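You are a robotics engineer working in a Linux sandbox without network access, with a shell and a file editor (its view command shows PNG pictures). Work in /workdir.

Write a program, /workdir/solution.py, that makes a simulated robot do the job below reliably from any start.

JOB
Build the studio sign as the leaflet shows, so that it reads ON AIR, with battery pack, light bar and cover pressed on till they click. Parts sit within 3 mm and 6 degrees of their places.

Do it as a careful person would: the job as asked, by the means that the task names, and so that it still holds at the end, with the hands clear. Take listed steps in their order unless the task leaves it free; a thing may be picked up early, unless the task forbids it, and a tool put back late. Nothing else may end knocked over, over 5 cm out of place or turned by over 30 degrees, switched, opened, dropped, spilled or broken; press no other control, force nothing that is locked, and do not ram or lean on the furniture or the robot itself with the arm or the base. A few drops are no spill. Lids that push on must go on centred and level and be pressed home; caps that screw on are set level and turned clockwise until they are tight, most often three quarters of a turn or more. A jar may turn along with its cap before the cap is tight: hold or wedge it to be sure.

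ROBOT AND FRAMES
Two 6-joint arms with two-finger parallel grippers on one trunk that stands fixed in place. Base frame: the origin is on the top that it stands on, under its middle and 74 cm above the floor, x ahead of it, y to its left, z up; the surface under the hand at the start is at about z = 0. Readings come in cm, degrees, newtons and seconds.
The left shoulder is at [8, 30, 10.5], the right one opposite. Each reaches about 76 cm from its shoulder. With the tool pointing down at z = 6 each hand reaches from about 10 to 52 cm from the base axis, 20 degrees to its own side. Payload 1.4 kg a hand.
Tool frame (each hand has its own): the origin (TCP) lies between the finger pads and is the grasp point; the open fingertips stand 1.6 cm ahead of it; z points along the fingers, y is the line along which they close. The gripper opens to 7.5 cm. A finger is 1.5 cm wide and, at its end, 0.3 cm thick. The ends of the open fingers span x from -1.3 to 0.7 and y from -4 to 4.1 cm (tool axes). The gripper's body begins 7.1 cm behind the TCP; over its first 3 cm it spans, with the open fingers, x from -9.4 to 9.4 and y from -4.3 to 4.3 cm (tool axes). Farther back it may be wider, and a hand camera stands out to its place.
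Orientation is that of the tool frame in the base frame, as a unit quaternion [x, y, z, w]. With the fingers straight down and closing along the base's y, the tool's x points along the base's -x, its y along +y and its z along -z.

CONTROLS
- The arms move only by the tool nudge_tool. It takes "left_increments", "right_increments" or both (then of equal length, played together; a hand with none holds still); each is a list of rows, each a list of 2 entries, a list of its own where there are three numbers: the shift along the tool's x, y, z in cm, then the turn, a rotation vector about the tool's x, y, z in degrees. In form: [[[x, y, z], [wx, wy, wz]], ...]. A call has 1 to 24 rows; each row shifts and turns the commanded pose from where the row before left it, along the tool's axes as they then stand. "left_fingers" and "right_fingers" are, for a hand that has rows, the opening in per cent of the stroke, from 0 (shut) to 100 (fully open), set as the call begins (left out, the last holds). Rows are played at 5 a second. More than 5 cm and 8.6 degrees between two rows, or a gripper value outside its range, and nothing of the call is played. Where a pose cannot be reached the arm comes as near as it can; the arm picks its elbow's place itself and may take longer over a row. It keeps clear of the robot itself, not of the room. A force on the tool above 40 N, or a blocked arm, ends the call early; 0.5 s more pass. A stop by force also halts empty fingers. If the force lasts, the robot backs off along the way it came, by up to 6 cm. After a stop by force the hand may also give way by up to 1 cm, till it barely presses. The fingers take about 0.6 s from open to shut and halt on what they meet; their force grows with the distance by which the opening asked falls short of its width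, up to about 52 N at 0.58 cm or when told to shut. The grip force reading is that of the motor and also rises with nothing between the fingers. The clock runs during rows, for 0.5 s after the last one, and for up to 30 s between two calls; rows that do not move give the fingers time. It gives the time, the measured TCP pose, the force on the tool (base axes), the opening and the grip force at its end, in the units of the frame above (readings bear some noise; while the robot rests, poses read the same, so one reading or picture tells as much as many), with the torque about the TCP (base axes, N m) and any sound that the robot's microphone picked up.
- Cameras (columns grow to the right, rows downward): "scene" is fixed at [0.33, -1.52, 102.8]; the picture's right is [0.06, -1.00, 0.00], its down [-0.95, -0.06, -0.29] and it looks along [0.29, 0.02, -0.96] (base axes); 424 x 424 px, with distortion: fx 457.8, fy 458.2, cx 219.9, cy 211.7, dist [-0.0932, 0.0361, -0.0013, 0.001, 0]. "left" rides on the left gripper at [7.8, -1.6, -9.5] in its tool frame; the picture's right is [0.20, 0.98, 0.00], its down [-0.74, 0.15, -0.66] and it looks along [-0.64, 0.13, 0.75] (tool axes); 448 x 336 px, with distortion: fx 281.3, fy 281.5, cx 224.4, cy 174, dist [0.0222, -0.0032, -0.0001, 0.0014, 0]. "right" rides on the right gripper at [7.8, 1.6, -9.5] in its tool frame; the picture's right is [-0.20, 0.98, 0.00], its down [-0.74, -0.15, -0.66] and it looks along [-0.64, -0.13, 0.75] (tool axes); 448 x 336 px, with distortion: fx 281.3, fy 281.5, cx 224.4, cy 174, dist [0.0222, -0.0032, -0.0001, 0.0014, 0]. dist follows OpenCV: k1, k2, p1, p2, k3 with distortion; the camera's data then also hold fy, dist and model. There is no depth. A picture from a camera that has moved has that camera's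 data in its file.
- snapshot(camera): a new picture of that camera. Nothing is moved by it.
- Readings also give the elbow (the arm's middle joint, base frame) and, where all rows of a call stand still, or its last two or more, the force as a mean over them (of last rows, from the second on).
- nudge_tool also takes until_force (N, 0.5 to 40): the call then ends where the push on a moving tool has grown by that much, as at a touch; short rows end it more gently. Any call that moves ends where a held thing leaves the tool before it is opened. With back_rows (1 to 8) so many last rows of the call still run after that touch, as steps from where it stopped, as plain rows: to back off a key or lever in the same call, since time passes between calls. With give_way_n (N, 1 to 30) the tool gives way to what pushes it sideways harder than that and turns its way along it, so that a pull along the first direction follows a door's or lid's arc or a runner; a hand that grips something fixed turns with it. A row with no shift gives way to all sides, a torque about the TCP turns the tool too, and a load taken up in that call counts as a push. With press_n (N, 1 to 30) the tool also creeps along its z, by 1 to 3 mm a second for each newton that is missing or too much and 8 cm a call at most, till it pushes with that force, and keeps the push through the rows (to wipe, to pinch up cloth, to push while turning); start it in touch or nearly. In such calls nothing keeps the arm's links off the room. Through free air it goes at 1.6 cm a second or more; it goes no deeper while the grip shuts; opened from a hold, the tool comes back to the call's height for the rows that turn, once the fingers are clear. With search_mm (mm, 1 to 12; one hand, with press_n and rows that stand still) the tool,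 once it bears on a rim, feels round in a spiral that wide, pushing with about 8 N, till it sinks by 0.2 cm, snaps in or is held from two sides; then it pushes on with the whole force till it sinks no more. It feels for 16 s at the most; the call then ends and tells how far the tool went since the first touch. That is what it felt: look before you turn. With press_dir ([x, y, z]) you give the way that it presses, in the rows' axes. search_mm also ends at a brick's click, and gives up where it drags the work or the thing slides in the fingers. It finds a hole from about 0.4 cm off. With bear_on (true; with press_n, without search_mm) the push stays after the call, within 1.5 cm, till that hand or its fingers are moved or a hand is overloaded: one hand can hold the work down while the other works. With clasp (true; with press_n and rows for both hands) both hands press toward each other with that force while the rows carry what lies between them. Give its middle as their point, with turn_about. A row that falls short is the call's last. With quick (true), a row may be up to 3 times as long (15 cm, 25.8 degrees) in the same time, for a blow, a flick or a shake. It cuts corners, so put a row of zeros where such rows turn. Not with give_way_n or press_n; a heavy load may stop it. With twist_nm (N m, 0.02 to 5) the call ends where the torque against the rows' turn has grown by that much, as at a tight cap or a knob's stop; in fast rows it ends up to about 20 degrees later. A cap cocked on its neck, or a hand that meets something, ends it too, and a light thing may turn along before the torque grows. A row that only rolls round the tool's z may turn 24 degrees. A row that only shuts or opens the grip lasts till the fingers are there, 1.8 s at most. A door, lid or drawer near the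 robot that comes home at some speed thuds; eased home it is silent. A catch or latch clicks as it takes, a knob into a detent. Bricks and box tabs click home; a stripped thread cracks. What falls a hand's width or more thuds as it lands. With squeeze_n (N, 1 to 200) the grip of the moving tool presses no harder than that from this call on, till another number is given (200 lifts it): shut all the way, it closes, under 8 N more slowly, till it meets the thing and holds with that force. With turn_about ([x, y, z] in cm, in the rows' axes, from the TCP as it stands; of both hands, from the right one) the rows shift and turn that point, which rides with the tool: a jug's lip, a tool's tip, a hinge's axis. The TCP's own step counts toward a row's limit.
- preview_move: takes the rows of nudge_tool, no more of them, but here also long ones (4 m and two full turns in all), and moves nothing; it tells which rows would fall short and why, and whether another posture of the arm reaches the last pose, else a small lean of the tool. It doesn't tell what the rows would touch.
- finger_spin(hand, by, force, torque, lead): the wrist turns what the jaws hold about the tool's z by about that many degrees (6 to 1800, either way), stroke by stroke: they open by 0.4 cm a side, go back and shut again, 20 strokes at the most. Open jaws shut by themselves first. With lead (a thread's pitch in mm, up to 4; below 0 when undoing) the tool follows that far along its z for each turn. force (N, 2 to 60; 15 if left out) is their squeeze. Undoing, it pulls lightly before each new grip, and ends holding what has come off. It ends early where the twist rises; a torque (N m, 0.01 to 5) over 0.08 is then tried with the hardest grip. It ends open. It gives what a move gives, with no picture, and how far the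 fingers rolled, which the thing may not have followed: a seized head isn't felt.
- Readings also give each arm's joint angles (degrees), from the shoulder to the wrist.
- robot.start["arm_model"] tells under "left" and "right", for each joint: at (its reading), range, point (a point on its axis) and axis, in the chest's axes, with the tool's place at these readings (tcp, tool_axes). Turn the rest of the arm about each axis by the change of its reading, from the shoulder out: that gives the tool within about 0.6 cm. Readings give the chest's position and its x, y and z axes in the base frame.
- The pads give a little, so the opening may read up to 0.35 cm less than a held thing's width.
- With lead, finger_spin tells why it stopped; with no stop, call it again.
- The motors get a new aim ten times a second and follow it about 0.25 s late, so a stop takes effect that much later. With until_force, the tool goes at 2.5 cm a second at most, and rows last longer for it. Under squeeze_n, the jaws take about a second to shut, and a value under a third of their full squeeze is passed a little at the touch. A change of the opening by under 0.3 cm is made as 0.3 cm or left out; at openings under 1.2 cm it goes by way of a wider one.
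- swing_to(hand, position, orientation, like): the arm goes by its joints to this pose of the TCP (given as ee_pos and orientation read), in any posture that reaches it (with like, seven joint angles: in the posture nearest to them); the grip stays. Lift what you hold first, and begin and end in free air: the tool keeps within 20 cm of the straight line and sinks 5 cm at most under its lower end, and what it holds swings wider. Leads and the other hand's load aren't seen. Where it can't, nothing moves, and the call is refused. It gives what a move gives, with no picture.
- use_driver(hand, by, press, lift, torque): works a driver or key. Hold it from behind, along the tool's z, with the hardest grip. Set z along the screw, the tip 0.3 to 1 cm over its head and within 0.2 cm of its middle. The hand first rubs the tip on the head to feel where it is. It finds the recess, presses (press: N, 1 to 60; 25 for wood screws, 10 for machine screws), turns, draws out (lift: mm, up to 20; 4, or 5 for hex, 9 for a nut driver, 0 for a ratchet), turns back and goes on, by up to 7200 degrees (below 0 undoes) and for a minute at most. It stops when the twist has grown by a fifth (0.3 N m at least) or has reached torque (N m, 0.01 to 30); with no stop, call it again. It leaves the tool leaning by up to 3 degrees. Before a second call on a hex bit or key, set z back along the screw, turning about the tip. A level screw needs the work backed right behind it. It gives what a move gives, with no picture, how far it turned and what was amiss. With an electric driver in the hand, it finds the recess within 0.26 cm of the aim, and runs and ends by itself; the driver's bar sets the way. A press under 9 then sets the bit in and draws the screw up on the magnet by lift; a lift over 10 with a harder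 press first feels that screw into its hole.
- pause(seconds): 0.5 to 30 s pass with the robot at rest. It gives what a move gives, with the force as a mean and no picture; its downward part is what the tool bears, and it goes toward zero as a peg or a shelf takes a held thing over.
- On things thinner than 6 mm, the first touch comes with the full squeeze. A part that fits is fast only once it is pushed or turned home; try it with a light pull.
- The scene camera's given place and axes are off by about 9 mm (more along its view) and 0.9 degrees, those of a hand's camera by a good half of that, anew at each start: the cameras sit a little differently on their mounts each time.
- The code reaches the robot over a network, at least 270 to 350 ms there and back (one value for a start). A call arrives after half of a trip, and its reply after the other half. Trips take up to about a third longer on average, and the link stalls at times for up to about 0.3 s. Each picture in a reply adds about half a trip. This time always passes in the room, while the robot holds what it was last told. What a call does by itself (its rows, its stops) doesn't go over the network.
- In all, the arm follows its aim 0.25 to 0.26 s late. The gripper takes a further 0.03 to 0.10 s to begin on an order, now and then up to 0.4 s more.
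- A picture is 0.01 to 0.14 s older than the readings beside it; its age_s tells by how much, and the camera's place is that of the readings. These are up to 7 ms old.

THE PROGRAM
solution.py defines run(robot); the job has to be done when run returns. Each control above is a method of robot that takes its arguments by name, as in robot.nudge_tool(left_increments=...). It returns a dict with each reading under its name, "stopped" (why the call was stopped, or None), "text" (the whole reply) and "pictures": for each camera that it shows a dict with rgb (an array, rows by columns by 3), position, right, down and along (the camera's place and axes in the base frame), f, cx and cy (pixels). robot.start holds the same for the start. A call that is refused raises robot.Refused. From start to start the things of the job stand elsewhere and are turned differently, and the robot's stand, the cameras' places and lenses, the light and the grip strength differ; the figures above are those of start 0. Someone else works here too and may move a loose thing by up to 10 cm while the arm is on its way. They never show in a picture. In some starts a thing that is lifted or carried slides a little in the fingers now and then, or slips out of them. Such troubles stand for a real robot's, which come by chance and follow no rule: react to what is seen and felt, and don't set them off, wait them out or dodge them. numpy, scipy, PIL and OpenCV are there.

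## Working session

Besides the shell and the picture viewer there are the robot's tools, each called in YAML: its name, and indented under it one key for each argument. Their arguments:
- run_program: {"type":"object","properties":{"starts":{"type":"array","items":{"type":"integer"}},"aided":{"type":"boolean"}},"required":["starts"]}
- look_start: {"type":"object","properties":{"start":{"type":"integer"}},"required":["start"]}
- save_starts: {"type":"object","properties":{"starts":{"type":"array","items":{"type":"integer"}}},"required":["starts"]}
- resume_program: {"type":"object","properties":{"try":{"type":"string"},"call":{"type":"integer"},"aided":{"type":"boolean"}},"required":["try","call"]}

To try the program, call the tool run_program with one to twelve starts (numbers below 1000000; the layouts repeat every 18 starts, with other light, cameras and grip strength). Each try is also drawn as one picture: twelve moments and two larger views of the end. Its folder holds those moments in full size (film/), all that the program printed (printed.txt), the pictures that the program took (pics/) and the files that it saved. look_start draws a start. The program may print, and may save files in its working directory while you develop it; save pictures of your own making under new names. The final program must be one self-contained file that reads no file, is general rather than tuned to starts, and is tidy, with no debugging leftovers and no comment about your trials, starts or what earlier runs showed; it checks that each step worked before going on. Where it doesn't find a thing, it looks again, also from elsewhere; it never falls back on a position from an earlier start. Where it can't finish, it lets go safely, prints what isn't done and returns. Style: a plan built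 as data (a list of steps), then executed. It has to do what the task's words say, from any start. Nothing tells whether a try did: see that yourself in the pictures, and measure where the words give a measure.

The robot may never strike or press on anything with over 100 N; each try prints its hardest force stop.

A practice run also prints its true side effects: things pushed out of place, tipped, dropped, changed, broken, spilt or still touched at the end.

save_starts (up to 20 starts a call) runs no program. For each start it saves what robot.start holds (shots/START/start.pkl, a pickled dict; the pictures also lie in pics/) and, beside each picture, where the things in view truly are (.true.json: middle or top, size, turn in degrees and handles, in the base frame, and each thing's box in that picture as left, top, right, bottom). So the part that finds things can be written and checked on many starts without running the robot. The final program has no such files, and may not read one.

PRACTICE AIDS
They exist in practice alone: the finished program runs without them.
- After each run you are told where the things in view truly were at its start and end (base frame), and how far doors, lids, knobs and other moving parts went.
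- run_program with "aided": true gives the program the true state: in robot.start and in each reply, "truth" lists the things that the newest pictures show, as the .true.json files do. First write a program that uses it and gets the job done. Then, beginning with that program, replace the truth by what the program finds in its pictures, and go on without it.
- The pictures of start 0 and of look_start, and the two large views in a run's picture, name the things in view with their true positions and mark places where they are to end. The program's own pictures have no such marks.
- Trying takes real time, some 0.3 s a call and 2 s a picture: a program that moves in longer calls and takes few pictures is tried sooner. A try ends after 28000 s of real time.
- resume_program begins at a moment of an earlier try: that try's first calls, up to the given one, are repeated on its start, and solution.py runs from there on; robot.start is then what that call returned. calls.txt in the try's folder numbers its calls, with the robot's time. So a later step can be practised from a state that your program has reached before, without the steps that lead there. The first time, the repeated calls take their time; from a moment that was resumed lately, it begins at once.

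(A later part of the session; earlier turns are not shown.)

```bash
cd /workdir && cat src/a_kin.py src/b_shapes.py src/c_models.py
```

```text
import contextlib
import copy
import math

import cv2
import numpy as np
from scipy import ndimage
from scipy.spatial import ConvexHull
from scipy.spatial.distance import cdist
from scipy.spatial.transform import Rotation

# ---------------------------------------------------------------- geometry (cm, degrees)

X, Y, Z = np.eye(3)


def unit(v):
    v = np.asarray(v, float)
    return v / np.linalg.norm(v)


def rot(axis, degrees):
    return cv2.Rodrigues(unit(axis) * math.radians(degrees))[0]


def rotvec(R):
    """Rotation vector of a matrix, in degrees."""
    return np.degrees(Rotation.from_matrix(R).as_rotvec())


def from_rotvec(w):
    return cv2.Rodrigues(np.radians(np.asarray(w, float)))[0]


def pose(R=None, p=(0, 0, 0)):
    T = np.eye(4)
    if R is not None:
        T[:3, :3] = R
    T[:3, 3] = p
    return T


def shift(x, y=None, z=None):
    return pose(None, x if y is None else (x, y, z))


def inv(T):
    return pose(T[:3, :3].T, -T[:3, :3].T @ T[:3, 3])


def apply(T, points):
    return np.asarray(points, float) @ T[:3, :3].T + T[:3, 3]


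def turn_at(R, point):
    return pose(R, point - R @ point)


def twist(step, pivot):
    """The motion (base frame) that shifts by step[:3] and turns by step[3:] about pivot."""
    return shift(step[:3]) @ turn_at(from_rotvec(step[3:]), np.asarray(pivot, float))


def untwist(motion, pivot):
    return np.append(apply(motion, pivot) - pivot, rotvec(motion[:3, :3]))


def gap(A, B):
    """Distance and angle between two poses."""
    c = (np.trace(A[:3, :3].T @ B[:3, :3]) - 1) / 2
    return np.linalg.norm(A[:3, 3] - B[:3, 3]), math.degrees(math.acos(min(1, max(-1, c))))


def blend(A, B, s):
    return pose(A[:3, :3] @ from_rotvec(s * rotvec(A[:3, :3].T @ B[:3, :3])), A[:3, 3] + s * (B[:3, 3] - A[:3, 3]))


def lattice(*axes):
    return np.stack(np.meshgrid(*axes, indexing="ij"), -1).reshape(-1, len(axes))


def tool_axes(along, closing):
    """Tool orientation from the direction of the fingers and the line along which they close."""
    z = unit(along)
    y = unit(closing - z * np.dot(closing, z))
    return np.column_stack([np.cross(y, z), y, z])


# ---------------------------------------------------------------- arm kinematics

DOWN = np.diag([-1.0, 1.0, -1.0])
SIDE = {"left": 1, "right": -1}
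FOOT_X, FOOT_Y, SHOULDER_OUT, SHOULDER_Z = 6.0, 30.0, 2.0, 10.5
UPPER_ARM, FOREARM, FOREARM_BEND = 26.4, math.hypot(24.5, 6.0), math.atan2(6.0, 24.5)
WRIST_LINK, WRIST_TO_TCP = 7.4, np.array([4.4, 0.0, 16.63])
JOINT_LOW = np.array([-100, -55, 32, -80, 12, -118.0])
JOINT_HIGH = np.array([125, 100, 150, 88, 168, 118.0])


def spins(axis, radians):
    """Rotation matrices about one of the axes 0, 1, 2."""
    R = np.zeros(np.shape(radians) + (3, 3))
    i, j = (axis + 1) % 3, (axis + 2) % 3
    R[..., axis, axis] = 1
    R[..., i, i] = R[..., j, j] = np.cos(radians)
    R[..., j, i] = np.sin(radians)
    R[..., i, j] = -R[..., j, i]
    return R


def forward(side, q):
    """TCP poses for rows of six joint angles, and the chain: shoulder, elbow, wrist pitch, wrist, wrist motor."""
    s = SIDE[side]
    q = np.radians(np.moveaxis(np.asarray(q, float), -1, 0))
    Rz = spins(2, -s * q[0])
    shoulder = np.array([FOOT_X, s * FOOT_Y, SHOULDER_Z]) + SHOULDER_OUT * Rz[..., 0]
    elbow = shoulder + UPPER_ARM * (Rz @ spins(1, q[1]))[..., 2]
    pitch = elbow + FOREARM * (Rz @ spins(1, q[1] + q[2] - np.pi / 2 - FOREARM_BEND))[..., 0]
    Rp = Rz @ spins(1, q[1] + q[2] + q[3] - np.pi)
    wrist = pitch - WRIST_LINK * Rp[..., 2]
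    T = np.zeros(q[0].shape + (4, 4))
    T[..., :3, :3] = Rp @ spins(0, s * (q[4] - np.pi / 2)) @ spins(2, s * q[5]) @ DOWN
    T[..., :3, 3] = wrist + T[..., :3, :3] @ WRIST_TO_TCP
    T[..., 3, 3] = 1
    return T, np.stack([shoulder, elbow, pitch, wrist, wrist + 5 * Rp[..., 0]], -2)


def inverse(side, T):
    """Elbow-up joint angles for TCP poses; NaN where the arm is too short."""
    s = SIDE[side]
    R = T[..., :3, :3]
    w = T[..., :3, 3] - R @ WRIST_TO_TCP - (FOOT_X, s * FOOT_Y, SHOULDER_Z)
    heading = np.arctan2(w[..., 1], w[..., 0])
    M = spins(2, -heading) @ R @ DOWN
    pitch = np.arctan2(M[..., 0, 2], M[..., 2, 2])
    r = np.hypot(w[..., 0], w[..., 1]) + WRIST_LINK * np.sin(pitch) - SHOULDER_OUT
    h = w[..., 2] + WRIST_LINK * np.cos(pitch)
    cosine = (r * r + h * h - UPPER_ARM ** 2 - FOREARM ** 2) / (2 * UPPER_ARM * FOREARM)
    bend = np.arccos(np.where(np.abs(cosine) < 1, cosine, np.nan))
    lift = np.arctan2(r, h) - np.arctan2(FOREARM * np.sin(bend), UPPER_ARM + FOREARM * cosine)
    elbow = bend + FOREARM_BEND
    return np.degrees(np.stack([-s * heading, lift, elbow, pitch + np.pi - lift - elbow,
                                np.pi / 2 - s * np.arcsin(np.clip(M[..., 1, 2], -1, 1)),
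                                s * np.arctan2(M[..., 1, 0], M[..., 1, 1])], -1))


def wrist_radius(q):
    """How far out from the first joint's axis the wrist is."""
    lift, forearm, pitch = np.radians(np.moveaxis(np.cumsum(q[..., 1:4], -1), -1, 0))
    return SHOULDER_OUT + UPPER_ARM * np.sin(lift) + FOREARM * np.sin(forearm - FOREARM_BEND) + WRIST_LINK * np.sin(pitch)


def leeway(q):
    """Degrees left to the nearest limit of the postures that are used; negative beyond."""
    return np.nan_to_num(np.minimum(np.minimum(q - JOINT_LOW, JOINT_HIGH - q).min(-1), 3 * (wrist_radius(q) - 9)), nan=-99)


def joint_jacobian(side, q):
    """Shift and turn of the TCP for one degree of each joint."""
    T = forward(side, np.vstack([q, q + 0.01 * np.eye(6)]))[0]
    return np.column_stack([untwist(A @ inv(T[0]), T[0, :3, 3]) for A in T[1:]]) / 0.01


# ---------------------------------------------------------------- solid models

def rect(x0, x1, y0, y1):
    return [(x0, y0), (x1, y0), (x1, y1), (x0, y1)]


def centred(x, y, wide, deep):
    return rect(x - wide / 2, x + wide / 2, y - deep / 2, y + deep / 2)


def oval(x, y, rx, ry, start=0, stop=360, n=16):
    angles = np.radians(np.linspace(start, stop, n, endpoint=abs(stop - start) < 360))
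    return list(zip(x + rx * np.cos(angles), y + ry * np.sin(angles)))


class Prism:
    """An outline (first ring) with holes (further rings), drawn out along its own z."""

    def __init__(self, rings, z0, z1, frame=None, rims=(0, 1), uprights=True):
        self.z = (z0, z1)
        self.frame = np.eye(4) if frame is None else frame
        self.rims, self.uprights = rims, uprights
        self.rings = []
        for i, ring in enumerate(rings):
            ring = np.array(ring, float)
            anticlockwise = cv2.contourArea(ring.astype(np.float32), True) > 0
            self.rings.append(ring if anticlockwise == (i == 0) else ring[::-1])
        self.a = np.vstack(self.rings)
        self.e = np.vstack([np.roll(r, -1, 0) - r for r in self.rings])
        self.low = np.append(self.a.min(0), z0)
        self.high = np.append(self.a.max(0), z1)

    def edges(self):
        """Every edge as start, end and the normals of the two faces that meet there."""
        found = []
        for ring in self.rings:
            after = np.roll(ring, -1, 0)
            normals = [unit((b[1] - a[1], a[0] - b[0], 0)) for a, b in zip(ring, after)]
            for i, (a, b) in enumerate(zip(ring, after)):
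                found += [((*a, self.z[k]), (*b, self.z[k]), normals[i], Z * (2 * k - 1)) for k in self.rims]
                if self.uprights:
                    found.append(((*a, self.z[0]), (*a, self.z[1]), normals[i], normals[i - 1]))
        found = np.array(found, float).reshape(-1, 4, 3) @ self.frame[:3, :3].T
        found[:, :2] += self.frame[:3, 3]
        return found

    def cuts(self, starts, ends):
        """Which of the segments (body frame) pass through the solid."""
        back = inv(self.frame)
        p = apply(back, starts)
        d = apply(back, ends) - p
        d = np.where(np.abs(d) < 1e-9, 1e-9, d)
        ta, tb = (self.low - p) / d, (self.high - p) / d
        t0 = np.maximum(np.minimum(ta, tb).max(1), 0)
        t1 = np.minimum(np.maximum(ta, tb).min(1), 1)
        hit = t0 < t1
        if hit.any():
            p, d, t0, t1 = p[hit, :2, None], d[hit, :2, None], t0[hit, None], t1[hit, None]
            wx, wy = self.a[:, 0] - p[:, 0], self.a[:, 1] - p[:, 1]
            det = d[:, 0] * self.e[:, 1] - d[:, 1] * self.e[:, 0] + 1e-15
            t = (wx * self.e[:, 1] - wy * self.e[:, 0]) / det
            s = (wx * d[:, 1] - wy * d[:, 0]) / det
            crossed = (s >= 0) & (s < 1)
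            inside = (crossed & (t < t0 + 1e-6)).sum(1) % 2 == 1
            hit[hit] = inside | (crossed & (t >= t0 + 1e-6) & (t < t1 - 1e-6)).any(1)
        return hit


def block(x0, x1, y0, y1, z0, z1, **options):
    return Prism([rect(x0, x1, y0, y1)], z0, z1, **options)


class Shape:
    """A rigid thing made of prisms, with points sampled along its edges."""

    def __init__(self, prisms, step, marks=(), counts=None):
        self.prisms = prisms
        edges = np.vstack([p.edges() for p in list(prisms) + list(marks)])
        span = edges[:, 1] - edges[:, 0]
        length = np.linalg.norm(span, axis=1)
        self.counts = np.maximum(1, np.round(length / step)).astype(int) if counts is None else counts
        which = np.repeat(np.arange(len(edges)), self.counts)
        along = np.concatenate([(np.arange(n) + 0.5) / n for n in self.counts])
        self.points = edges[which, 0] + along[:, None] * span[which]
        self.tangents = (span / length[:, None])[which]
        self.face_a, self.face_b = edges[which, 2], edges[which, 3]
        self.sharp = (self.face_a * self.face_b).sum(1) < 0.8
        self.edge = which
        self.low, self.high = edges[:, :2].min((0, 1)), edges[:, :2].max((0, 1))
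        self.corners = np.array([(x, y, z) for x in (self.low[0], self.high[0])
                                 for y in (self.low[1], self.high[1]) for z in (self.low[2], self.high[2])])

    def cuts(self, starts, ends):
        hit = np.zeros(len(starts), bool)
        for prism in self.prisms:
            hit |= prism.cuts(starts, ends)
        return hit

    def hides(self, T, points, eye):
        """Which of the points (base frame) this shape, standing at T, hides from the eye."""
        back = inv(T)
        points, eye = apply(back, points), apply(back, eye)
        ray = eye - points
        starts = points + 0.06 * ray / np.linalg.norm(ray, axis=1, keepdims=True)
        return self.cuts(starts, np.broadcast_to(eye, starts.shape))


# ---------------------------------------------------------------- the work board (its middle is the origin of the site)

BOARD_HALF, BOARD_TOP = (14.5, 35.0), 0.6
PLINTH_X, PLINTH_HALF, PLINTH_TOP, SLOT_FLOOR = -6.35, (5.15, 13.0), 3.2, 2.2
LETTER_X, PANEL_X, BAR_X, BATTERY_X = -10.125, -8.32, -6.715, -3.425
LETTER_Y = {"O": 8.7, "N": 4.9, "A": -1.1, "I": -4.9, "R": -8.7}
POST_TOP, PIN_Y, PIN_TOP = 10.82, 12.12, 11.62
SLOTS = ([centred(LETTER_X, y, 1.29, 3.39) for y in LETTER_Y.values()]
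         + [centred(PANEL_X, 0, 0.52, 22.85), centred(BAR_X, 0, 1.52, 20.13), centred(BATTERY_X, 0, 3.33, 2.73)])
SOCKETS, SOCKET_TOP = ((-8.5, 22), (-8.5, 31), (0, 22), (0, 31), (8.5, 26.5)), 1.49


def site_shape():
    rim = centred(PLINTH_X, 0, 2 * PLINTH_HALF[0], 2 * PLINTH_HALF[1])
    prisms = [Prism([rim] + SLOTS, SLOT_FLOOR, PLINTH_TOP), Prism([rim], BOARD_TOP, SLOT_FLOOR, rims=()),
              Prism([centred(0, 0, 2 * BOARD_HALF[0], 2 * BOARD_HALF[1])], 0, BOARD_TOP)]
    for s in (-1, 1):
        prisms.append(Prism([centred(PANEL_X, s * 12.11, 1.52, 1.38)], PLINTH_TOP, POST_TOP))
        prisms += [Prism([centred(PANEL_X + dx, s * 11.12, 0.5, 0.6)], PLINTH_TOP, POST_TOP) for dx in (-0.51, 0.51)]
        prisms.append(Prism([oval(PANEL_X, s * PIN_Y, 0.34, 0.34, n=12)], POST_TOP, PIN_TOP, rims=(1,)))
    prisms += [Prism([centred(x, y, 2.42, 4.62), centred(x, y, 1.38, 3.48)], BOARD_TOP, SOCKET_TOP) for x, y in SOCKETS]
    return Shape(prisms, 0.6)


SITE = site_shape()


# ---------------------------------------------------------------- the parts (origin: middle of the underside; x: length)

UPRIGHT, HALF_TURN = pose(rot(X, 90)), pose(rot(Z, 180))
FINGERTIP = np.array([-0.15, 0, 1.6])


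class Grasp:
    """A way to hold a part: the tool's pose in the part's frame, the width between the pads and a cost."""

    def __init__(self, tip, along, closing, width, cost):
        self.T = pose(tool_axes(along, closing), tip) @ shift(-FINGERTIP)
        self.width, self.cost = width, cost

    def between_pads(self, hold):
        """The nearest pose of the part in the tool frame that the shut pads allow."""
        return inv(self.T @ twist(untwist(inv(hold @ self.T), FINGERTIP) * (1, 0, 1, 0, 1, 0), FINGERTIP))


def fan(middle, depth, along, closing, width, cost, tilts=range(-45, 46, 15)):
    """Grasps that lean about their closing line, the fingertips reaching depth beyond middle."""
    found = []
    for sign in (-1, 1):
        for tilt in tilts:
            leaning = rot(sign * closing, tilt) @ along
            tip = np.array(middle, float) + depth * leaning - 0.6 * abs(math.sin(math.radians(tilt))) * along * (depth == 0)
            found.append(Grasp(tip, leaning, sign * closing, width, cost + ((tilt + 10) / 50) ** 2))
    return found


WHITE, GREEN, BLACK, RED, YELLOW = range(5)
ALL_SIDES = (Z, X, -X, Y, -Y, -Z)


def filling(shape, grain):
    """A lattice of points inside a shape."""
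    points = lattice(*[np.linspace(a + 0.1, b - 0.1, math.ceil((b - a) / grain)) for a, b in zip(shape.low, shape.high)])
    return points[shape.cuts(points, points + 1e-3)]


def resting(shape, centre, up):
    """The pose in which a shape comes to rest on a level top with about that side up, its centre over the origin."""
    faces, down = ConvexHull(shape.points).equations, -up
    heights = -faces[:, :3] @ centre - faces[:, 3]
    for _ in range(3):
        face = (heights / np.maximum(faces[:, :3] @ down, 1e-6)).argmin()
        down = faces[face, :3]
    return pose(tool_axes(-down, np.roll(up, 1)).T, heights[face] * Z) @ shift(-centre)


class Part:
    """A part of the sign: its model, how it may be held, where it belongs and where it is."""

    def __init__(self, name, shape, colour, sides, seat, entry, grasps, reversible=True, clicks=False):
        self.name, self.shape, self.colour, self.grasps, self.clicks = name, shape, colour, grasps, clicks
        self.long, self.on_pins = shape.high[0] > 5, entry == PIN_TOP
        self.symmetries = [np.eye(4), HALF_TURN][:1 + reversible]
        self.seats = [pose(rot(Z, -90), seat) @ symmetry for symmetry in self.symmetries]
        self.depth = entry - seat[2]
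        self.tall = self.depth > 2
        self.middle = (shape.low + shape.high) / 2
        self.face = Y if shape.high[2] > 5 else Z
        self.upside_down = turn_at(rot(X, 180), self.middle)
        self.boxes = [box(shape.low, shape.high)]
        self.balls = shell_balls(shape)
        self.grain = 0.4 if self.long else 0.2
        self.body = filling(shape, self.grain)
        self.paint = np.full(len(self.body), colour)
        self.lamps = None
        self.rests = [resting(shape, self.body.mean(0), up) for up in sides]
        self.pose, self.last_pose, self.doubt, self.seated = None, None, None, False

    def lose(self, last_pose):
        self.pose, self.last_pose, self.doubt, self.seated = None, last_pose, None, False

    def is_home(self):
        """Tells whether the part has been seen at its seat."""
        return self.doubt is not None and self.apart(self.pose, self.seats[0]) < 0.4

    def apart(self, A, B):
        """How far the corners of the part lie apart in two poses, its symmetry allowed for."""
        return min(np.linalg.norm(apply(A @ symmetry, self.shape.corners) - apply(B, self.shape.corners), axis=1).max()
                   for symmetry in self.symmetries)


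def squarish(rx, low, high, power, n):
    c, s = np.array(oval(0, 0, 1, 1, n=n)).T
    return list(zip(rx * np.sign(c) * np.abs(c) ** power, (low + high + (high - low) * np.sign(s) * np.abs(s) ** power) / 2))


def serif(height, side):
    return oval(0.72 * side, height, 0.36, 0.36, -90 * side, 180 - 90 * side, 5)


GLYPHS = {
    "O": [squarish(1.62, 1.05, 5.77, 0.74, 28), squarish(0.87, 1.76, 5.04, 0.68, 20)],
    "N": [[(-1.63, 1.15), (-0.87, 1.15), (-0.87, 4.34), (0.79, 1.15), (1.63, 1.15), (1.63, 5.77), (0.87, 5.77),
           (0.87, 2.6), (-0.78, 5.77), (-1.63, 5.77)]],
    "A": [[(-1.63, 1.15), (-0.85, 1.15), (-0.61, 2.04), (0.61, 2.04), (0.85, 1.15), (1.63, 1.15), (0.39, 5.77),
           (-0.39, 5.77)], [(-0.39, 2.82), (0.39, 2.82), (0, 4.39)]],
    "I": [serif(1.5, 1) + [(0.38, 1.86), (0.38, 5.04)] + serif(5.4, 1)
          + serif(5.4, -1) + [(-0.38, 5.04), (-0.38, 1.86)] + serif(1.5, -1)],
    "R": [[(-1.63, 1.15), (-0.88, 1.15), (-0.88, 2.91), (-0.22, 2.91), (0.79, 1.15), (1.65, 1.15), (0.6, 2.99)]
          + oval(0.16, 4.34, 1.36, 1.43, -54, 90, 9) + [(-1.63, 5.77)],
          [(-0.88, 3.67)] + oval(0.09, 4.36, 0.68, 0.69, -90, 90, 7) + [(-0.88, 5.05)]]}
GLYPH_WAISTS = {"O": (3.4, 3.25), "N": (3.4, 3.25), "R": (4.2, 3.2), "I": (5.0, 2.15)}


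def letter(name):
    shape = Shape([Prism(GLYPHS[name], -0.56, 0.56, UPRIGHT), block(-1.65, 1.65, -0.6, 0.6, 0, 1.15)], 0.25)
    grasps = fan((0, 0, 4.5), 1.4, -Z, Y, 1.15, 0, range(-60, 61, 15))
    for s in (-1, 1):
        grasps += fan((0, 0.35 * s, 0.6), 0, s * Y, X, 3.3, 0.5)
        grasps += fan((-1.1 * (name == "N"), 0.35 * s, 2.9), 0, s * Y, Z, 5.8, 4, (-30, -15, 0, 15, 30))
    if name in GLYPH_WAISTS:
        height, width = GLYPH_WAISTS[name]
        grasps += fan((0, 0, height), 0.8, -Z, X, width, 2, range(-60, 61, 15))
        for s in (-1, 1):
            grasps += fan((0, 0.35 * s, height), 0, s * Y, X, width, 2, (-30, -15, 0, 15, 30))
    else:
        grasps += fan((0, 0, 0.25), 0, -Z, X, 3.3, 3)
    sides = {"O": (Z, X, Y), "A": (Z, X, Y), "I": (Z, X, Y, -Z), "N": ALL_SIDES, "R": ALL_SIDES[:5]}[name]
    return Part("letter " + name, shape, WHITE, sides, (LETTER_X, LETTER_Y[name], SLOT_FLOOR), PLINTH_TOP, grasps,
                reversible=name not in "NR")


def mark(ring, z):
    return Prism([ring], z - 0.01, z, rims=(1,), uprights=False)


def battery_pack():
    shape = Shape([block(-1.3, 1.3, -1.6, 1.6, 0.25, 2.8), block(-1.1, 1.1, -1.4, 1.4, 0, 0.25, rims=(0,), uprights=False)],
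                  0.25, [block(-1.3, 1.3, -1.6, 1.6, 0, 1.75, rims=(1,), uprights=False)])
    axes = ((X, 2.6), (Y, 3.2), (Z, 2.8))
    grasps = [grasp for along, _ in axes for s in (-1, 1) for closing, width in axes if closing is not along
              for grasp in fan((0, 0, 1.55), 0, s * along, closing, width, 0, range(-60, 61, 15))]
    part = Part("battery pack", shape, GREEN, (Z, X, Y, -Z), (BATTERY_X, 0, SLOT_FLOOR), PLINTH_TOP, grasps, clicks=True)
    part.paint[part.body[:, 2] < 1.75] = BLACK
    return part


def light_bar():
    lamps = [mark(centred(x, 0, 0.55, 0.55), 2.2) for x in np.arange(-8.8, 9, 1.6)]
    shape = Shape([block(-10, 10, -0.7, 0.7, 0, 2.2)], 0.4, lamps)
    grasps = []
    for x in (-6, -3, 0, 3, 6):
        grasps += fan((x, 0, 1.3), 0, -Z, Y, 1.4, abs(x) / 2) + fan((x, 0, 1.1), 0, Z, Y, 1.4, abs(x) / 2, (-30, 0, 30))
        for s in (-1, 1):
            grasps += fan((x, 0.45 * s, 1.1), 0, s * Y, Z, 2.2, abs(x) / 6)
    part = Part("light bar", shape, WHITE, (Z, Y), (BAR_X, 0, SLOT_FLOOR), PLINTH_TOP, grasps, clicks=True)
    part.lamps = lattice(np.arange(-9.6, 9.7, 0.15), np.arange(-0.6, 0.7, 0.15), [2.2])
    return part


def red_panel():
    grasps = [grasp for x in (-6, -3, 0, 3, 6) for grasp in fan((x, 0, 6.2), 0, -Z, Y, 0.4, abs(x) / 3, range(-60, 61, 15))]
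    shape = Shape([block(-11.35, 11.35, -0.2, 0.2, 0, 8.5)], 0.4)
    return Part("red panel", shape, RED, (Z, Y), (PANEL_X, 0, SLOT_FLOOR), POST_TOP, grasps)


def sign_cover():
    shape = Shape([block(-13, 13, -2.7, 2.7, 0, 0.9)], 0.4, [mark(oval(s * PIN_Y, 0, 0.42, 0.42, n=10), 0.9) for s in (-1, 1)])
    grasps = [grasp for x in (-6, -3, 0, 3, 6) for z, cost in ((-0.35, 0), (0.2, 2))
              for grasp in fan((x, 0, z), 0, -Z, Y, 5.4, cost + abs(x) / 2)]
    return Part("cover", shape, BLACK, (Z, Y), (PANEL_X, 0, POST_TOP), PIN_TOP, grasps, clicks=True)
```

```bash
cd /workdir && cat src/d_view.py src/e_hand.py src/f_space.py
```

```text
# ---------------------------------------------------------------- pictures

HEADINGS = 12


class View:
    """An undistorted picture with the pose of its camera (x right, y down, z along)."""

    def __init__(self, picture, camera):
        self.camera, self.f = camera, float(picture["f"])
        self.centre = np.array([picture["cx"], picture["cy"]], float)
        lens = np.array([[self.f, 0, picture["cx"]], [0, picture.get("fy", self.f), picture["cy"]], [0, 0, 1]])
        ideal = np.array([[self.f, 0, picture["cx"]], [0, self.f, picture["cy"]], [0, 0, 1]])
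        rgb = np.asarray(picture["rgb"], np.float32)
        self.size = rgb.shape[1::-1]
        maps = cv2.initUndistortRectifyMap(lens, np.array(picture.get("dist", [0] * 5), float), None, ideal,
                                           self.size, cv2.CV_32FC1)
        self.rgb = cv2.GaussianBlur(cv2.remap(rgb, *maps, cv2.INTER_CUBIC, borderMode=cv2.BORDER_REPLICATE), (0, 0), 0.6)
        self.rgb = np.maximum(self.rgb, 0)
        tone = 25 * np.log(self.rgb + 40)
        grey = tone.mean(2, keepdims=True)
        self.tone = grey + 2 * cv2.GaussianBlur(tone - grey, (0, 0), 0.5)
        self.frame = (maps[0] > 2) & (maps[0] < self.size[0] - 3) & (maps[1] > 2) & (maps[1] < self.size[1] - 3)
        self.frame[[0, 1, -2, -1]] = False
        self.frame[:, [0, 1, -2, -1]] = False
        self.free = self.frame
        u, _, v = np.linalg.svd(np.column_stack([picture["right"], picture["down"], picture["along"]]))
        self.T = pose(u @ v, picture["position"])
        self.ridge_maps, self.arm, self.fit = {}, None, 0

    def project(self, points):
        local = (np.asarray(points, float) - self.T[:3, 3]) @ self.T[:3, :3]
        depth = local[..., 2:]
        return np.where(depth > 1, self.centre + self.f * local[..., :2] / np.maximum(depth, 1), -1e4)

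    def rays(self, pixels):
        flat = (np.asarray(pixels, float) - self.centre) / self.f
        return np.concatenate([flat, np.ones_like(flat[..., :1])], -1) @ self.T[:3, :3].T

    def at_height(self, pixels, z):
        rays = self.rays(pixels)
        return self.T[:3, 3] + rays * ((z - self.T[2, 3]) / np.minimum(rays[..., 2:], -1e-3))

    def lookup(self, image, pixels, *layer):
        """Nearest pixels of an image; its border stands for all that lies outside."""
        u = np.clip(np.rint(pixels[..., 0]), 0, self.size[0] - 1).astype(np.intp)
        v = np.clip(np.rint(pixels[..., 1]), 0, self.size[1] - 1).astype(np.intp)
        return image[(v, u, *layer)]

    def sees(self, points):
        return self.lookup(self.free, self.project(points))

    def ridges(self, spread):
        """For each of HEADINGS normals, how near every pixel lies to an edge with that normal (0 to 1)."""
        if spread not in self.ridge_maps:
            gx = cv2.Sobel(self.tone, cv2.CV_32F, 1, 0, scale=1 / 8)
            gy = cv2.Sobel(self.tone, cv2.CV_32F, 0, 1, scale=1 / 8)
            xx, xy, yy = [cv2.GaussianBlur((a * b).sum(2), (0, 0), 0.6) for a, b in ((gx, gx), (gx, gy), (gy, gy))]
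            strength = np.sqrt(np.hypot(xx - yy, 2 * xy))
            angle = 0.5 * np.arctan2(2 * xy, xx - yy)
            u, v = np.meshgrid(*[np.arange(n, dtype=np.float32) for n in self.size])
            crest = self.free & (strength > 0.7)
            for s in (-1, 1):
                crest &= strength >= cv2.remap(strength, u + s * np.cos(angle), v + s * np.sin(angle), cv2.INTER_LINEAR)
            weight = crest * np.minimum(1, strength / 2.5)
            maps = []
            for k in range(HEADINGS):
                off = np.abs((angle - k * np.pi / HEADINGS + np.pi / 2) % np.pi - np.pi / 2)
                layer = (weight * np.clip(1.8 - off / 0.25, 0, 1)).astype(np.float32)
                maps.append(np.minimum(1, cv2.GaussianBlur(layer, (0, 0), spread) * 2.5 * spread))
            self.ridge_maps[spread] = np.array(maps)
        return self.ridge_maps[spread]

    def steps(self, pixels, normals, reach):
        """The colour steps along each normal, at every half pixel within reach: exact offset and strength (0 for none)."""
        offsets = np.arange(-reach - 1.5, reach + 1.51, 0.5)
        line = pixels[:, None] + offsets[:, None] * normals[:, None]
        sideways = (normals[:, ::-1] * (1, -1))[:, None]
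        profile = sum(cv2.remap(self.tone, (line + k * sideways).astype(np.float32), None, cv2.INTER_LINEAR,
                                borderMode=cv2.BORDER_REPLICATE) for k in (-1, 0, 1)) / 3
        slope = np.linalg.norm(profile[:, 4:] + profile[:, 3:-1] - profile[:, 1:-3] - profile[:, :-4], axis=2) / 3
        before, middle, after = slope[:, :-2], slope[:, 1:-1], slope[:, 2:]
        crest = (middle >= before) & (middle > after) & (middle > 0.55) & self.lookup(self.free, line[:, 3:-3])
        fine = 0.25 * (before - after) / np.minimum(before - 2 * middle + after, -1e-6)
        return offsets[3:-3] + np.clip(fine, -0.3, 0.3), crest * middle


def likeliest_steps(offsets, strengths, expected, reach):
    """For each expected offset, the likeliest step of every line: its offset and how far to trust it."""
    order = np.argsort(-strengths, axis=1)[:, :8]
    offsets, strengths = [np.take_along_axis(a, order, 1) for a in (offsets, strengths)]
    near = np.exp(-0.5 * ((offsets[:, None] - np.reshape(expected, (-1, 1))) / (0.6 * reach)) ** 2)
    best = (near * (strengths / (strengths + 2))[:, None]).argmax(2)
    return np.take_along_axis(offsets, best, 1), np.minimum(1, np.take_along_axis(strengths, best, 1) / 2.5)


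def agreement(miss, trust):
    return trust * np.exp(-0.5 * (miss / 0.8) ** 2)


def visible_edges(view, shape, T, others=()):
    """Indices of the shape's edge samples that the view shows; others are (shape, pose) pairs that may hide them."""
    eye = view.T[:3, 3]
    ray = apply(inv(T), eye) - shape.points
    ray /= np.linalg.norm(ray, axis=1, keepdims=True)
    a, b = (ray * shape.face_a).sum(1), (ray * shape.face_b).sum(1)
    keep = np.where(shape.sharp, np.maximum(a, b) > 0.02, a * b <= 0) & (np.abs((ray * shape.tangents).sum(1)) < 0.97)
    points = apply(T, shape.points)
    index = np.flatnonzero(keep & view.sees(points))
    for other, place in [(shape, T), *others]:
        if len(index):
            index = index[~other.hides(place, points[index], eye)]
    return index


def outline(view, points, tangents):
    """Pixels of edge points and the edges' normals in the picture."""
    pixels = view.project(points)
    along = view.project(points + 0.02 * tangents) - pixels
    along /= np.linalg.norm(along, axis=-1, keepdims=True) + 1e-12
    return pixels, along[..., ::-1] * (1, -1)


def pixel_jacobian(view, points, normals, pivot):
    """How far edge points move along their normals (pixels) for a shift (cm) and a turn (degrees) about pivot."""
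    local = (points - view.T[:3, 3]) @ view.T[:3, :3]
    slope = np.column_stack([normals, -(normals * local[:, :2]).sum(1) / local[:, 2]]) * (view.f / local[:, 2:])
    slope = slope @ view.T[:3, :3].T
    return np.hstack([slope, np.radians(np.cross(points - pivot, slope))])


def edge_evidence(view, points, tangents, reach, pivot):
    """Normal equations for moving the edges onto the picture's steps, and which samples lie on one already."""
    if len(points) == 0:
        return np.zeros((6, 6)), np.zeros(6), np.zeros(0)
    pixels, normals = outline(view, points, tangents)
    miss, trust = [a[:, 0] for a in likeliest_steps(*view.steps(pixels, normals, reach), 0, reach)]
    weight = trust / (1 + (miss / (0.3 * reach)) ** 2) ** 2
    J = pixel_jacobian(view, points, normals, pivot)
    return J.T @ (J * weight[:, None]), J.T @ (weight * miss), agreement(miss, trust)


def edge_samples(views, shape, T, others=(), motion=np.eye(4)):
    """For each view, the points and tangents of the edges (shape at T) that it shows once the shape has made the motion."""
    found = []
    for view in views:
        index = visible_edges(view, shape, motion @ T, others)
        found.append((view, apply(T, shape.points[index]), shape.tangents[index] @ T[:3, :3].T))
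    return found


def moved(samples, motion):
    return [(view, apply(motion, points), tangents @ motion[:3, :3].T) for view, points, tangents in samples]


def fit_motion(samples, pivot, covariance, reaches, motion=np.eye(4)):
    """The likeliest motion that lays edge samples on their pictures' steps, its normal equations and each sample's fit."""
    prior = np.linalg.inv(covariance)
    for reach in reaches:
        evidence = [edge_evidence(*sample, reach, pivot) for sample in moved(samples, motion)]
        H, g = sum(e[0] for e in evidence), sum(e[1] for e in evidence)
        so_far = untwist(motion, pivot)
        motion = twist(np.linalg.solve(H + prior, g - prior @ so_far), pivot) @ motion
    return motion, H, g + H @ so_far, np.concatenate([e[2] for e in evidence])


def twists(steps, pivot):
    """The motions of many steps at once."""
    motions = np.tile(np.eye(4), (len(steps), 1, 1))
    motions[:, :3, :3] = Rotation.from_rotvec(steps[:, 3:], degrees=True).as_matrix()
    motions[:, :3, 3] = steps[:, :3] + pivot - motions[:, :3, :3] @ pivot
    return motions


def ridge_score(view, points, tangents, motions, spread):
    """Mean edge response of the points under each of many small motions."""
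    _, normals = outline(view, points, tangents)
    heading = np.rint(np.arctan2(normals[:, 1], normals[:, 0]) / np.pi * HEADINGS).astype(np.intp) % HEADINGS
    points = np.vstack([points.T, np.ones(len(points))]).astype(np.float32)
    scores = []
    for some in np.array_split(motions, 1 + len(motions) // 2000):
        local = (inv(view.T) @ some)[:, :3].astype(np.float32) @ points
        scale = view.f / np.maximum(local[:, 2], 1)
        u = np.clip(local[:, 0] * scale + float(view.centre[0] + 0.5), 0, view.size[0] - 1).astype(np.intp)
        v = np.clip(local[:, 1] * scale + float(view.centre[1] + 0.5), 0, view.size[1] - 1).astype(np.intp)
        scores.append(view.ridges(spread)[heading, v, u].mean(1))
    return np.concatenate(scores)


def likely_motions(samples, pivot, covariance, pixels):
    """Searches the motions that the covariance allows, up to about so many pixels; gives the best few and the grid's step."""
    samples = [(view, p[::1 + len(p) // 250], t[::1 + len(p) // 250]) for view, p, t in samples if len(p)]
    root = np.linalg.cholesky(covariance)
    J = np.vstack([pixel_jacobian(view, p, outline(view, p, t)[1], pivot) for view, p, t in samples]) @ root
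    _, sigma, axes = np.linalg.svd(J / math.sqrt(len(J)), full_matrices=False)
    sigma = np.maximum(sigma, 1e-9)
    reach = np.minimum(3.4 * sigma, pixels)
    step = 1.5
    while np.prod(2 * (reach // step) + 1) > 160000:
        step *= 1.1
    grid = lattice(*[np.arange(-(r // step), r // step + 1) for r in reach])
    grid = grid[np.linalg.norm(grid * step / reach, axis=1) <= 1]
    motions = twists((grid * step / sigma) @ axes @ root.T, pivot)
    score = sum(len(p) * ridge_score(view, p, t, motions, round(step)) for view, p, t in samples) / len(J)
    score -= 0.003 * ((grid * step / sigma) ** 2).sum(1)
    best = []
    while len(best) < 4 + step and score.max() > -1:
        best.append(motions[score.argmax()])
        score[np.abs(grid - grid[score.argmax()]).max(1) <= 1] = -1
    return best, step


def slid_motions(samples, motion, covariance):
    """Long edges fit anywhere along themselves: gives the motions slid along them that suit the other edges best."""
    tangents = np.vstack([t for _, _, t in samples])
    found = []
    for along in np.linalg.eigh(tangents.T @ tangents)[1].T[1:]:
        across = moved([(view, p[keep], t[keep]) for view, p, t in samples
                        for keep in [np.abs(t @ along) < 0.8] if keep.any()], motion)
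        along = motion[:3, :3] @ along
        reach = min(4.0, 4 * math.sqrt(along @ covariance[:3, :3] @ along))
        slides = np.array([shift(s * along) for s in np.arange(-reach, reach, 0.04)])
        if across and reach > 0.15:
            score = sum(len(p) * ridge_score(view, p, t, slides, 1) for view, p, t in across)
            if np.linalg.norm(slides[score.argmax(), :3, 3]) > 0.1:
                found.append(slides[score.argmax()] @ motion)
    return found


def polished_motion(samples, pivot, covariance, motion, count=300, reach=12):
    """Neighbouring edges offer many fits a pixel or two apart: runs a crowd of linear fits and gives the best."""
    lines = [(view, p, *outline(view, p, t)) for view, p, t in moved(samples, motion) if len(p)]
    J = np.vstack([pixel_jacobian(view, p, normals, pivot) for view, p, _, normals in lines])
    steps = [np.vstack(a) for a in zip(*[view.steps(pixels, normals, reach) for view, _, pixels, normals in lines])]
    offsets, trusts = [a.astype(np.float32).ravel() for a in likeliest_steps(*steps, np.arange(-reach, reach + 0.1, 0.5), 2)]
    middles = np.arange(len(J)) * (4 * reach + 1) + 2 * reach
    prior, so_far = np.linalg.inv(covariance), untwist(motion, pivot)
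    crowd = np.vstack([np.random.default_rng(len(J)).multivariate_normal(
        np.zeros(6), np.linalg.inv(prior / 2 + J.T @ J / len(J) / pixels ** 2), count // 3) for pixels in (0.4, 0.8, 1.4)])
    J, outer = J.astype(np.float32), (J[:, :, None] * J[:, None]).reshape(-1, 36).astype(np.float32)
    for scale in (1.6, 1.3, 1.0, 0.8, 0.7, 0.7, None):
        slid = crowd.astype(np.float32) @ J.T
        index = middles + np.clip(np.rint(2 * slid), -2 * reach, 2 * reach).astype(np.intp)
        miss, trust, pull = offsets[index] - slid, trusts[index], (crowd + so_far) @ prior
        if scale:
            weight = trust / (1 + (miss / scale) ** 2) ** 2
            crowd += np.linalg.solve((weight @ outer).reshape(-1, 6, 6) + prior, ((weight * miss) @ J - pull)[..., None])[..., 0]
    return twist(crowd[(agreement(miss, trust).sum(1) - 0.5 * (pull * (crowd + so_far)).sum(1)).argmax()], pivot) @ motion


def match_edges(sampler, pivot, covariance):
    """The motion that best lays a model on its pictures, and the samples with their fit (0 to 1).

    The sampler gives the edges that show after a motion. A coarse search is followed by finer ones round its result.
    """
    prior = np.linalg.inv(covariance)

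    def merit(fit):
        step = untwist(fit[0], pivot)
        return fit[3].sum() - 0.5 * step @ prior @ step

    def fitted(starts, reaches):
        return [fit_motion(samples, pivot, covariance, reaches, start) for start in starts]

    motion, samples, coarse = np.eye(4), sampler(np.eye(4)), True
    for pixels in (200, 12, 12, 12, 12):
        if sum(len(points) for _, points, _ in samples) < 12:
            return motion, samples, np.zeros(1)
        best = stay = fitted([motion], (2, 2))[0]
        if coarse:
            starts, step = likely_motions(moved(samples, motion), pivot, covariance, pixels)
            best = max([best] + fitted([start @ motion for start in starts],
                                       [r for r in (8, 8, 6, 6, 4, 4) if r <= 2.7 * step] + [3, 2, 2]), key=merit)
            coarse = step > 2.5
        best = max([best] + fitted(slid_motions(samples, best[0], covariance), (3, 3, 2, 2)), key=merit)
        best = max([best] + fitted([polished_motion(samples, pivot, covariance, best[0])], (2, 2)), key=merit)
        motion, samples = best[0], sampler(best[0])
        if merit(best) - merit(stay) < 0.01 * len(best[3]) and not coarse:
            break
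    motion, _, _, fit = fitted([motion], (2, 2))[0]
    return motion, samples, fit if len(fit) >= 12 else np.zeros(1)


def cover(view, hulls, grow):
    """The pixels covered by convex bodies, each given by its corners."""
    mask = np.zeros(view.size[::-1], np.uint8)
    for hull in hulls:
        hull = np.asarray(hull, float)
        depth = (hull - view.T[:3, 3]) @ view.T[:3, 2] - 1.1
        cuts = [a + (b - a) * da / (da - db) for a, da in zip(hull, depth) for b, db in zip(hull, depth) if da > 0 > db]
        if depth.max() > 0:
            pixels = view.project(np.vstack([hull[depth > 0], *cuts]))
            corners = cv2.convexHull(np.rint(np.clip(pixels, -3e4, 3e4) * 8).astype(np.int32))
            cv2.fillConvexPoly(mask, corners, 1, shift=3)
    return cv2.dilate(mask, cv2.getStructuringElement(cv2.MORPH_ELLIPSE, (2 * grow + 1,) * 2)) > 0


# ---------------------------------------------------------------- the gripper as its own camera sees it

STROKE = 7.5
FINGER = {"tip out": (0.53, 0.26, 1.67), "tip in": (0.48, 0.0, 1.62), "tip far": (-0.78, -0.03, 1.5),
          "knee": (0.54, 0.75, -1.09), "flank": (0.545, 1.62, -3.17), "shoulder": (0.54, 2.1, -4.29),
          "root in": (0.66, 0.35, -6.05), "root far": (-7.49, 0.37, -6.05),
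          "heel": (0.54, 2.5, -5.3), "root out": (0.66, 2.65, -6.2)}
FINGER_HULLS = (("tip out", "tip in", "tip far", "knee", "root in", "root far"),
                ("knee", "flank", "shoulder", "heel", "root out", "root in", "root far"))


def nominal_mount(side):
    s = SIDE[side]
    u, _, v = np.linalg.svd([[0.2029 * s, -0.7387, -0.6428], [0.9792, 0.153 * s, 0.1332 * s], [0, -0.6564, 0.7544]])
    return pose(u @ v, (7.79, -1.61 * s, -9.49))


def finger_point(name, sign, opening):
    x, y, z = FINGER[name]
    return np.array([x, sign * (y + opening / 2), z])


def finger_outline(mount, opening):
    """Points and tangents (tool frame) on the silhouette of both fingers."""
    points, tangents = [], []
    for sign in (-1, 1):
        lines = [("tip out", "knee", 7, 1), ("knee", "flank", 7, 1), ("flank", "shoulder", 7, 1),
                 ("tip out", "tip in", 2, 1)]
        beyond = sign * mount[1, 3] - opening / 2
        if beyond < -0.6:
            lines += [("tip in", "tip far", 3, 1), ("tip far", "root far", 14, 0.62)]
        if beyond > 0.5:
            lines += [("tip in", "root in", 12, 0.82)]
        for a, b, n, share in lines:
            a, b = finger_point(a, sign, opening), finger_point(b, sign, opening)
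            points += [a + (b - a) * share * (i + 1) / (n + 1) for i in range(n)]
            tangents += [unit(b - a)] * n
    return np.array(points), np.array(tangents)


def finger_hulls(opening):
    return [[finger_point(name, sign, opening) for name in names] for sign in (-1, 1) for names in FINGER_HULLS]


def gripper_mask(view, mount, opening):
    """The pixels that the camera's own gripper covers."""
    hulls = finger_hulls(opening)
    hulls += [lattice((front, -6), span, (-6.05, -8.5))
              for front, span in ((0.66, (opening / 2 - 3.6, opening / 2 + 2.6)), (-1.2, (-opening / 2 - 2.7, 4)))]
    return cover(view, [apply(view.T @ inv(mount), hull) for hull in hulls], 3)


def fit_mount(side, shots):
    """The camera's true pose in the tool frame, from (view, opening) pairs that show the fingers, and its merit."""
    mount = nominal_mount(side)
    for view, _ in shots:
        view.T = mount
    samples = [(view, *finger_outline(mount, opening)) for view, opening in shots]
    motion, _, fit = match_edges(lambda _: samples, mount[:3, 3], 0.5 ** 2 * np.eye(6))
    return inv(motion) @ mount, fit.mean()


# ---------------------------------------------------------------- free space

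def finger_balls():
    """Balls (x, y from the pad outward, z, radius) that fill one finger."""
    balls = []
    for z in (1.45, 1.0, 0.5, -0.1, -0.8, -1.6, -2.5, -3.6, -4.9):
        inner = np.interp(z, (-6.05, 1.62), (0.36, 0))
        r = (np.interp(z, (-6.2, -4.29, -1.09, 1.67), (2.75, 2.1, 0.75, 0.26)) - inner) / 2
        near, far = 0.58 - r, np.interp(z, (-6.05, 1.5), (-7.9, -0.8)) + r
        balls += [(x, inner + r, z, r) for x in np.linspace(far, near, math.ceil((near - far) / (0.35 + r)) + 1)]
    return np.array(balls)


FINGER_BALLS = finger_balls()
BODY_BALLS = np.array([(x, y, -7.9, 1.8) for x in (-7.7, -5.3, -2.9, -0.6) for y in (-2.7, 0, 2.7)]
                      + [(-4.4, 0, z, 3.9) for z in (-11, -14, -17)] + [(x, 0, -12, 1.7) for x in (0.5, 3, 5.5)])


def gripper_balls(mount, opening):
    outward = FINGER_BALLS + (0, opening / 2, 0, 0)
    camera = np.append(mount[:3, 3] - mount[:3, 2], 2.6)
    return np.vstack([outward, outward * (1, -1, 1, 1), BODY_BALLS, camera])


def gripper_boxes(T, mount, opening):
    return [box((-9.9, -5, -9.6), (1.4, 5, -5.8), T), box((-8.2, -3.8, -19), (-0.6, 3.8, -9), T),
            box((-1, -1.7, -13.7), (7.2, 1.7, -10.3), T), box((-2.4, -2.4, -3.6), (2.4, 2.4, 1.2), T @ mount)] + [
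        box((far, -wide, z - 2.6), (0.6, wide, z), T) for z, far, wide in
        ((1.7, -3.2, opening / 2 + 0.75), (-0.9, -5.6, opening / 2 + 1.8), (-3.5, -8, opening / 2 + 2.7))]


def link_boxes(chain):
    across = np.cross(Z, chain[2] - chain[0] + 1e-6)
    return [box((-r, -r, -r), (r, r, np.linalg.norm(b - a) + r), pose(tool_axes(b - a, across), a))
            for a, b, r in zip([chain[0] * (1, 1, 0), *chain], chain, (5, 4.5, 5, 4, 3.5))]


def link_balls(chain):
    """Balls along the upper arm, the forearm and the wrist, for chains as forward gives them."""
    shoulder, elbow, pitch, wrist, motor = np.moveaxis(chain, -2, 0)
    centres = [shoulder + s * (elbow - shoulder) for s in (0.25, 0.5, 0.75)]
    centres += [elbow + s * (pitch - elbow) for s in (0, 0.2, 0.4, 0.6, 0.8)] + [pitch, wrist, motor]
    return np.stack(centres, -2), np.array([5, 5, 5, 6, 6, 5.5, 5, 5, 5, 4.5, 4.2])


def shell_balls(shape):
    """Small balls all over a shape's bounding box."""
    r = min(0.45, (shape.high - shape.low).min() / 2)
    axes = [np.linspace(a + r, b - r, math.ceil((b - a - 2 * r) / 1.1) + 1) for a, b in zip(shape.low, shape.high)]
    centres = lattice(*axes)
    return np.column_stack([centres, np.full(len(centres), r)])


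def box(low, high, T=None):
    """An obstacle: its centre's pose and its half sizes."""
    low, high = np.array(low, float), np.array(high, float)
    return (np.eye(4) if T is None else T) @ shift((low + high) / 2), (high - low) / 2


def clearance(centres, radii, boxes, enough=4.0, table=0.0):
    """For each set of balls (n, k, 3), the least gap to the table and the boxes, up to enough."""
    n, k = centres.shape[:2]
    flat = centres.reshape(-1, 3).astype(np.float32)
    radii = np.tile(radii, n).astype(np.float32)
    bottom = flat[:, 2] - radii
    gaps = np.minimum(bottom - table, enough)
    slack = radii + enough
    for T, half in boxes:
        extent = np.abs(T[:3, :3]) @ half
        near = np.flatnonzero(bottom < T[2, 3] + extent[2] + enough)
        for axis in (1, 0):
            near = near[np.abs(flat[near, axis] - T[axis, 3]) < extent[axis] + slack[near]]
        if len(near):
            beyond = np.abs((flat[near] - T[:3, 3]) @ T[:3, :3]) - half
            distance = np.linalg.norm(np.maximum(beyond, 0), axis=1) + np.minimum(beyond.max(1), 0)
            gaps[near] = np.minimum(gaps[near], distance - radii[near])
    return gaps.reshape(n, k).min(1)


def ball_gap(a, b):
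    """The least gap between two sets of balls (rows of x, y, z, radius)."""
    return (cdist(a[:, :3], b[:, :3]) - a[:, 3:] - b[:, 3]).min()


def carried(T, balls):
    return np.column_stack([apply(T, balls[:, :3]), balls[:, 3]])


def screened(boxes, points, eye):
    """Which of the points the boxes hide from the eye."""
    hidden = np.zeros(len(points), bool)
    for T, half in boxes:
        start = (points - T[:3, 3]) @ T[:3, :3]
        ray = (eye - points) @ T[:3, :3] + 1e-9
        a, b = (-half - start) / ray, (half - start) / ray
        hidden |= np.maximum(np.minimum(a, b).max(1), 0) < np.minimum(np.maximum(a, b).min(1), 1)
    return hidden


JOINT_LEVER = np.array([0.7, 0.7, 0.6, 0.45, 0.35, 0.25])


def joint_line(a, b, step=1.0):
    """Postures from a to b, so close that nothing on the arm moves much more than step between them."""
    n = max(1, math.ceil(np.linalg.norm((b - a) * JOINT_LEVER) / step))
    return a + np.linspace(0, 1, n + 1)[1:, None] * (b - a)


def find_path(start, goal, is_free, rounds=600):
    """Corners of a free path in joint space (two trees grown toward each other), or None."""
    def passable(a, b):
        line = joint_line(a, b)
        return is_free(line[::-5]).all() and is_free(line).all()

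    if passable(start, goal):
        return [start, goal]
    chance = np.random.default_rng(1)
    trees = [([start], [-1]), ([goal], [-1])]

    def grow(tree, aim):
        nodes, parents = tree
        nearest = int(np.linalg.norm((np.array(nodes) - aim) * JOINT_LEVER, axis=1).argmin())
        line = joint_line(nodes[nearest], aim)
        free = is_free(line)
        reached = len(line) if free.all() else int(free.argmin()) - 1
        if reached <= 0:
            return False
        nodes.append(line[reached - 1])
        parents.append(nearest)
        return free.all()

    def branch(tree):
        nodes, parents = tree
        i, found = len(nodes) - 1, []
        while i >= 0:
            found.append(nodes[i])
            i = parents[i]
        return found

    for k in range(rounds):
        spread = min(1.0, 0.3 + k / 40)
        aim = start + chance.random() * (goal - start) + spread * (chance.normal(size=6) * (20, 15, 20, 20, 20, 30)
                                                                   - (0, 15, 25, 10, 0, 0))
        first, second = trees[k % 2], trees[1 - k % 2]
        grow(first, np.clip(aim, JOINT_LOW + 3, JOINT_HIGH - 3))
        if grow(second, first[0][-1]):
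            path = branch(trees[0])[::-1] + branch(trees[1])[1:]
            short = [path[0]]
            i = 0
            while i < len(path) - 1:
                i = next((j for j in range(len(path) - 1, i + 1, -1) if passable(path[i], path[j])), i + 1)
                short.append(path[i])
            return short
    return None
```

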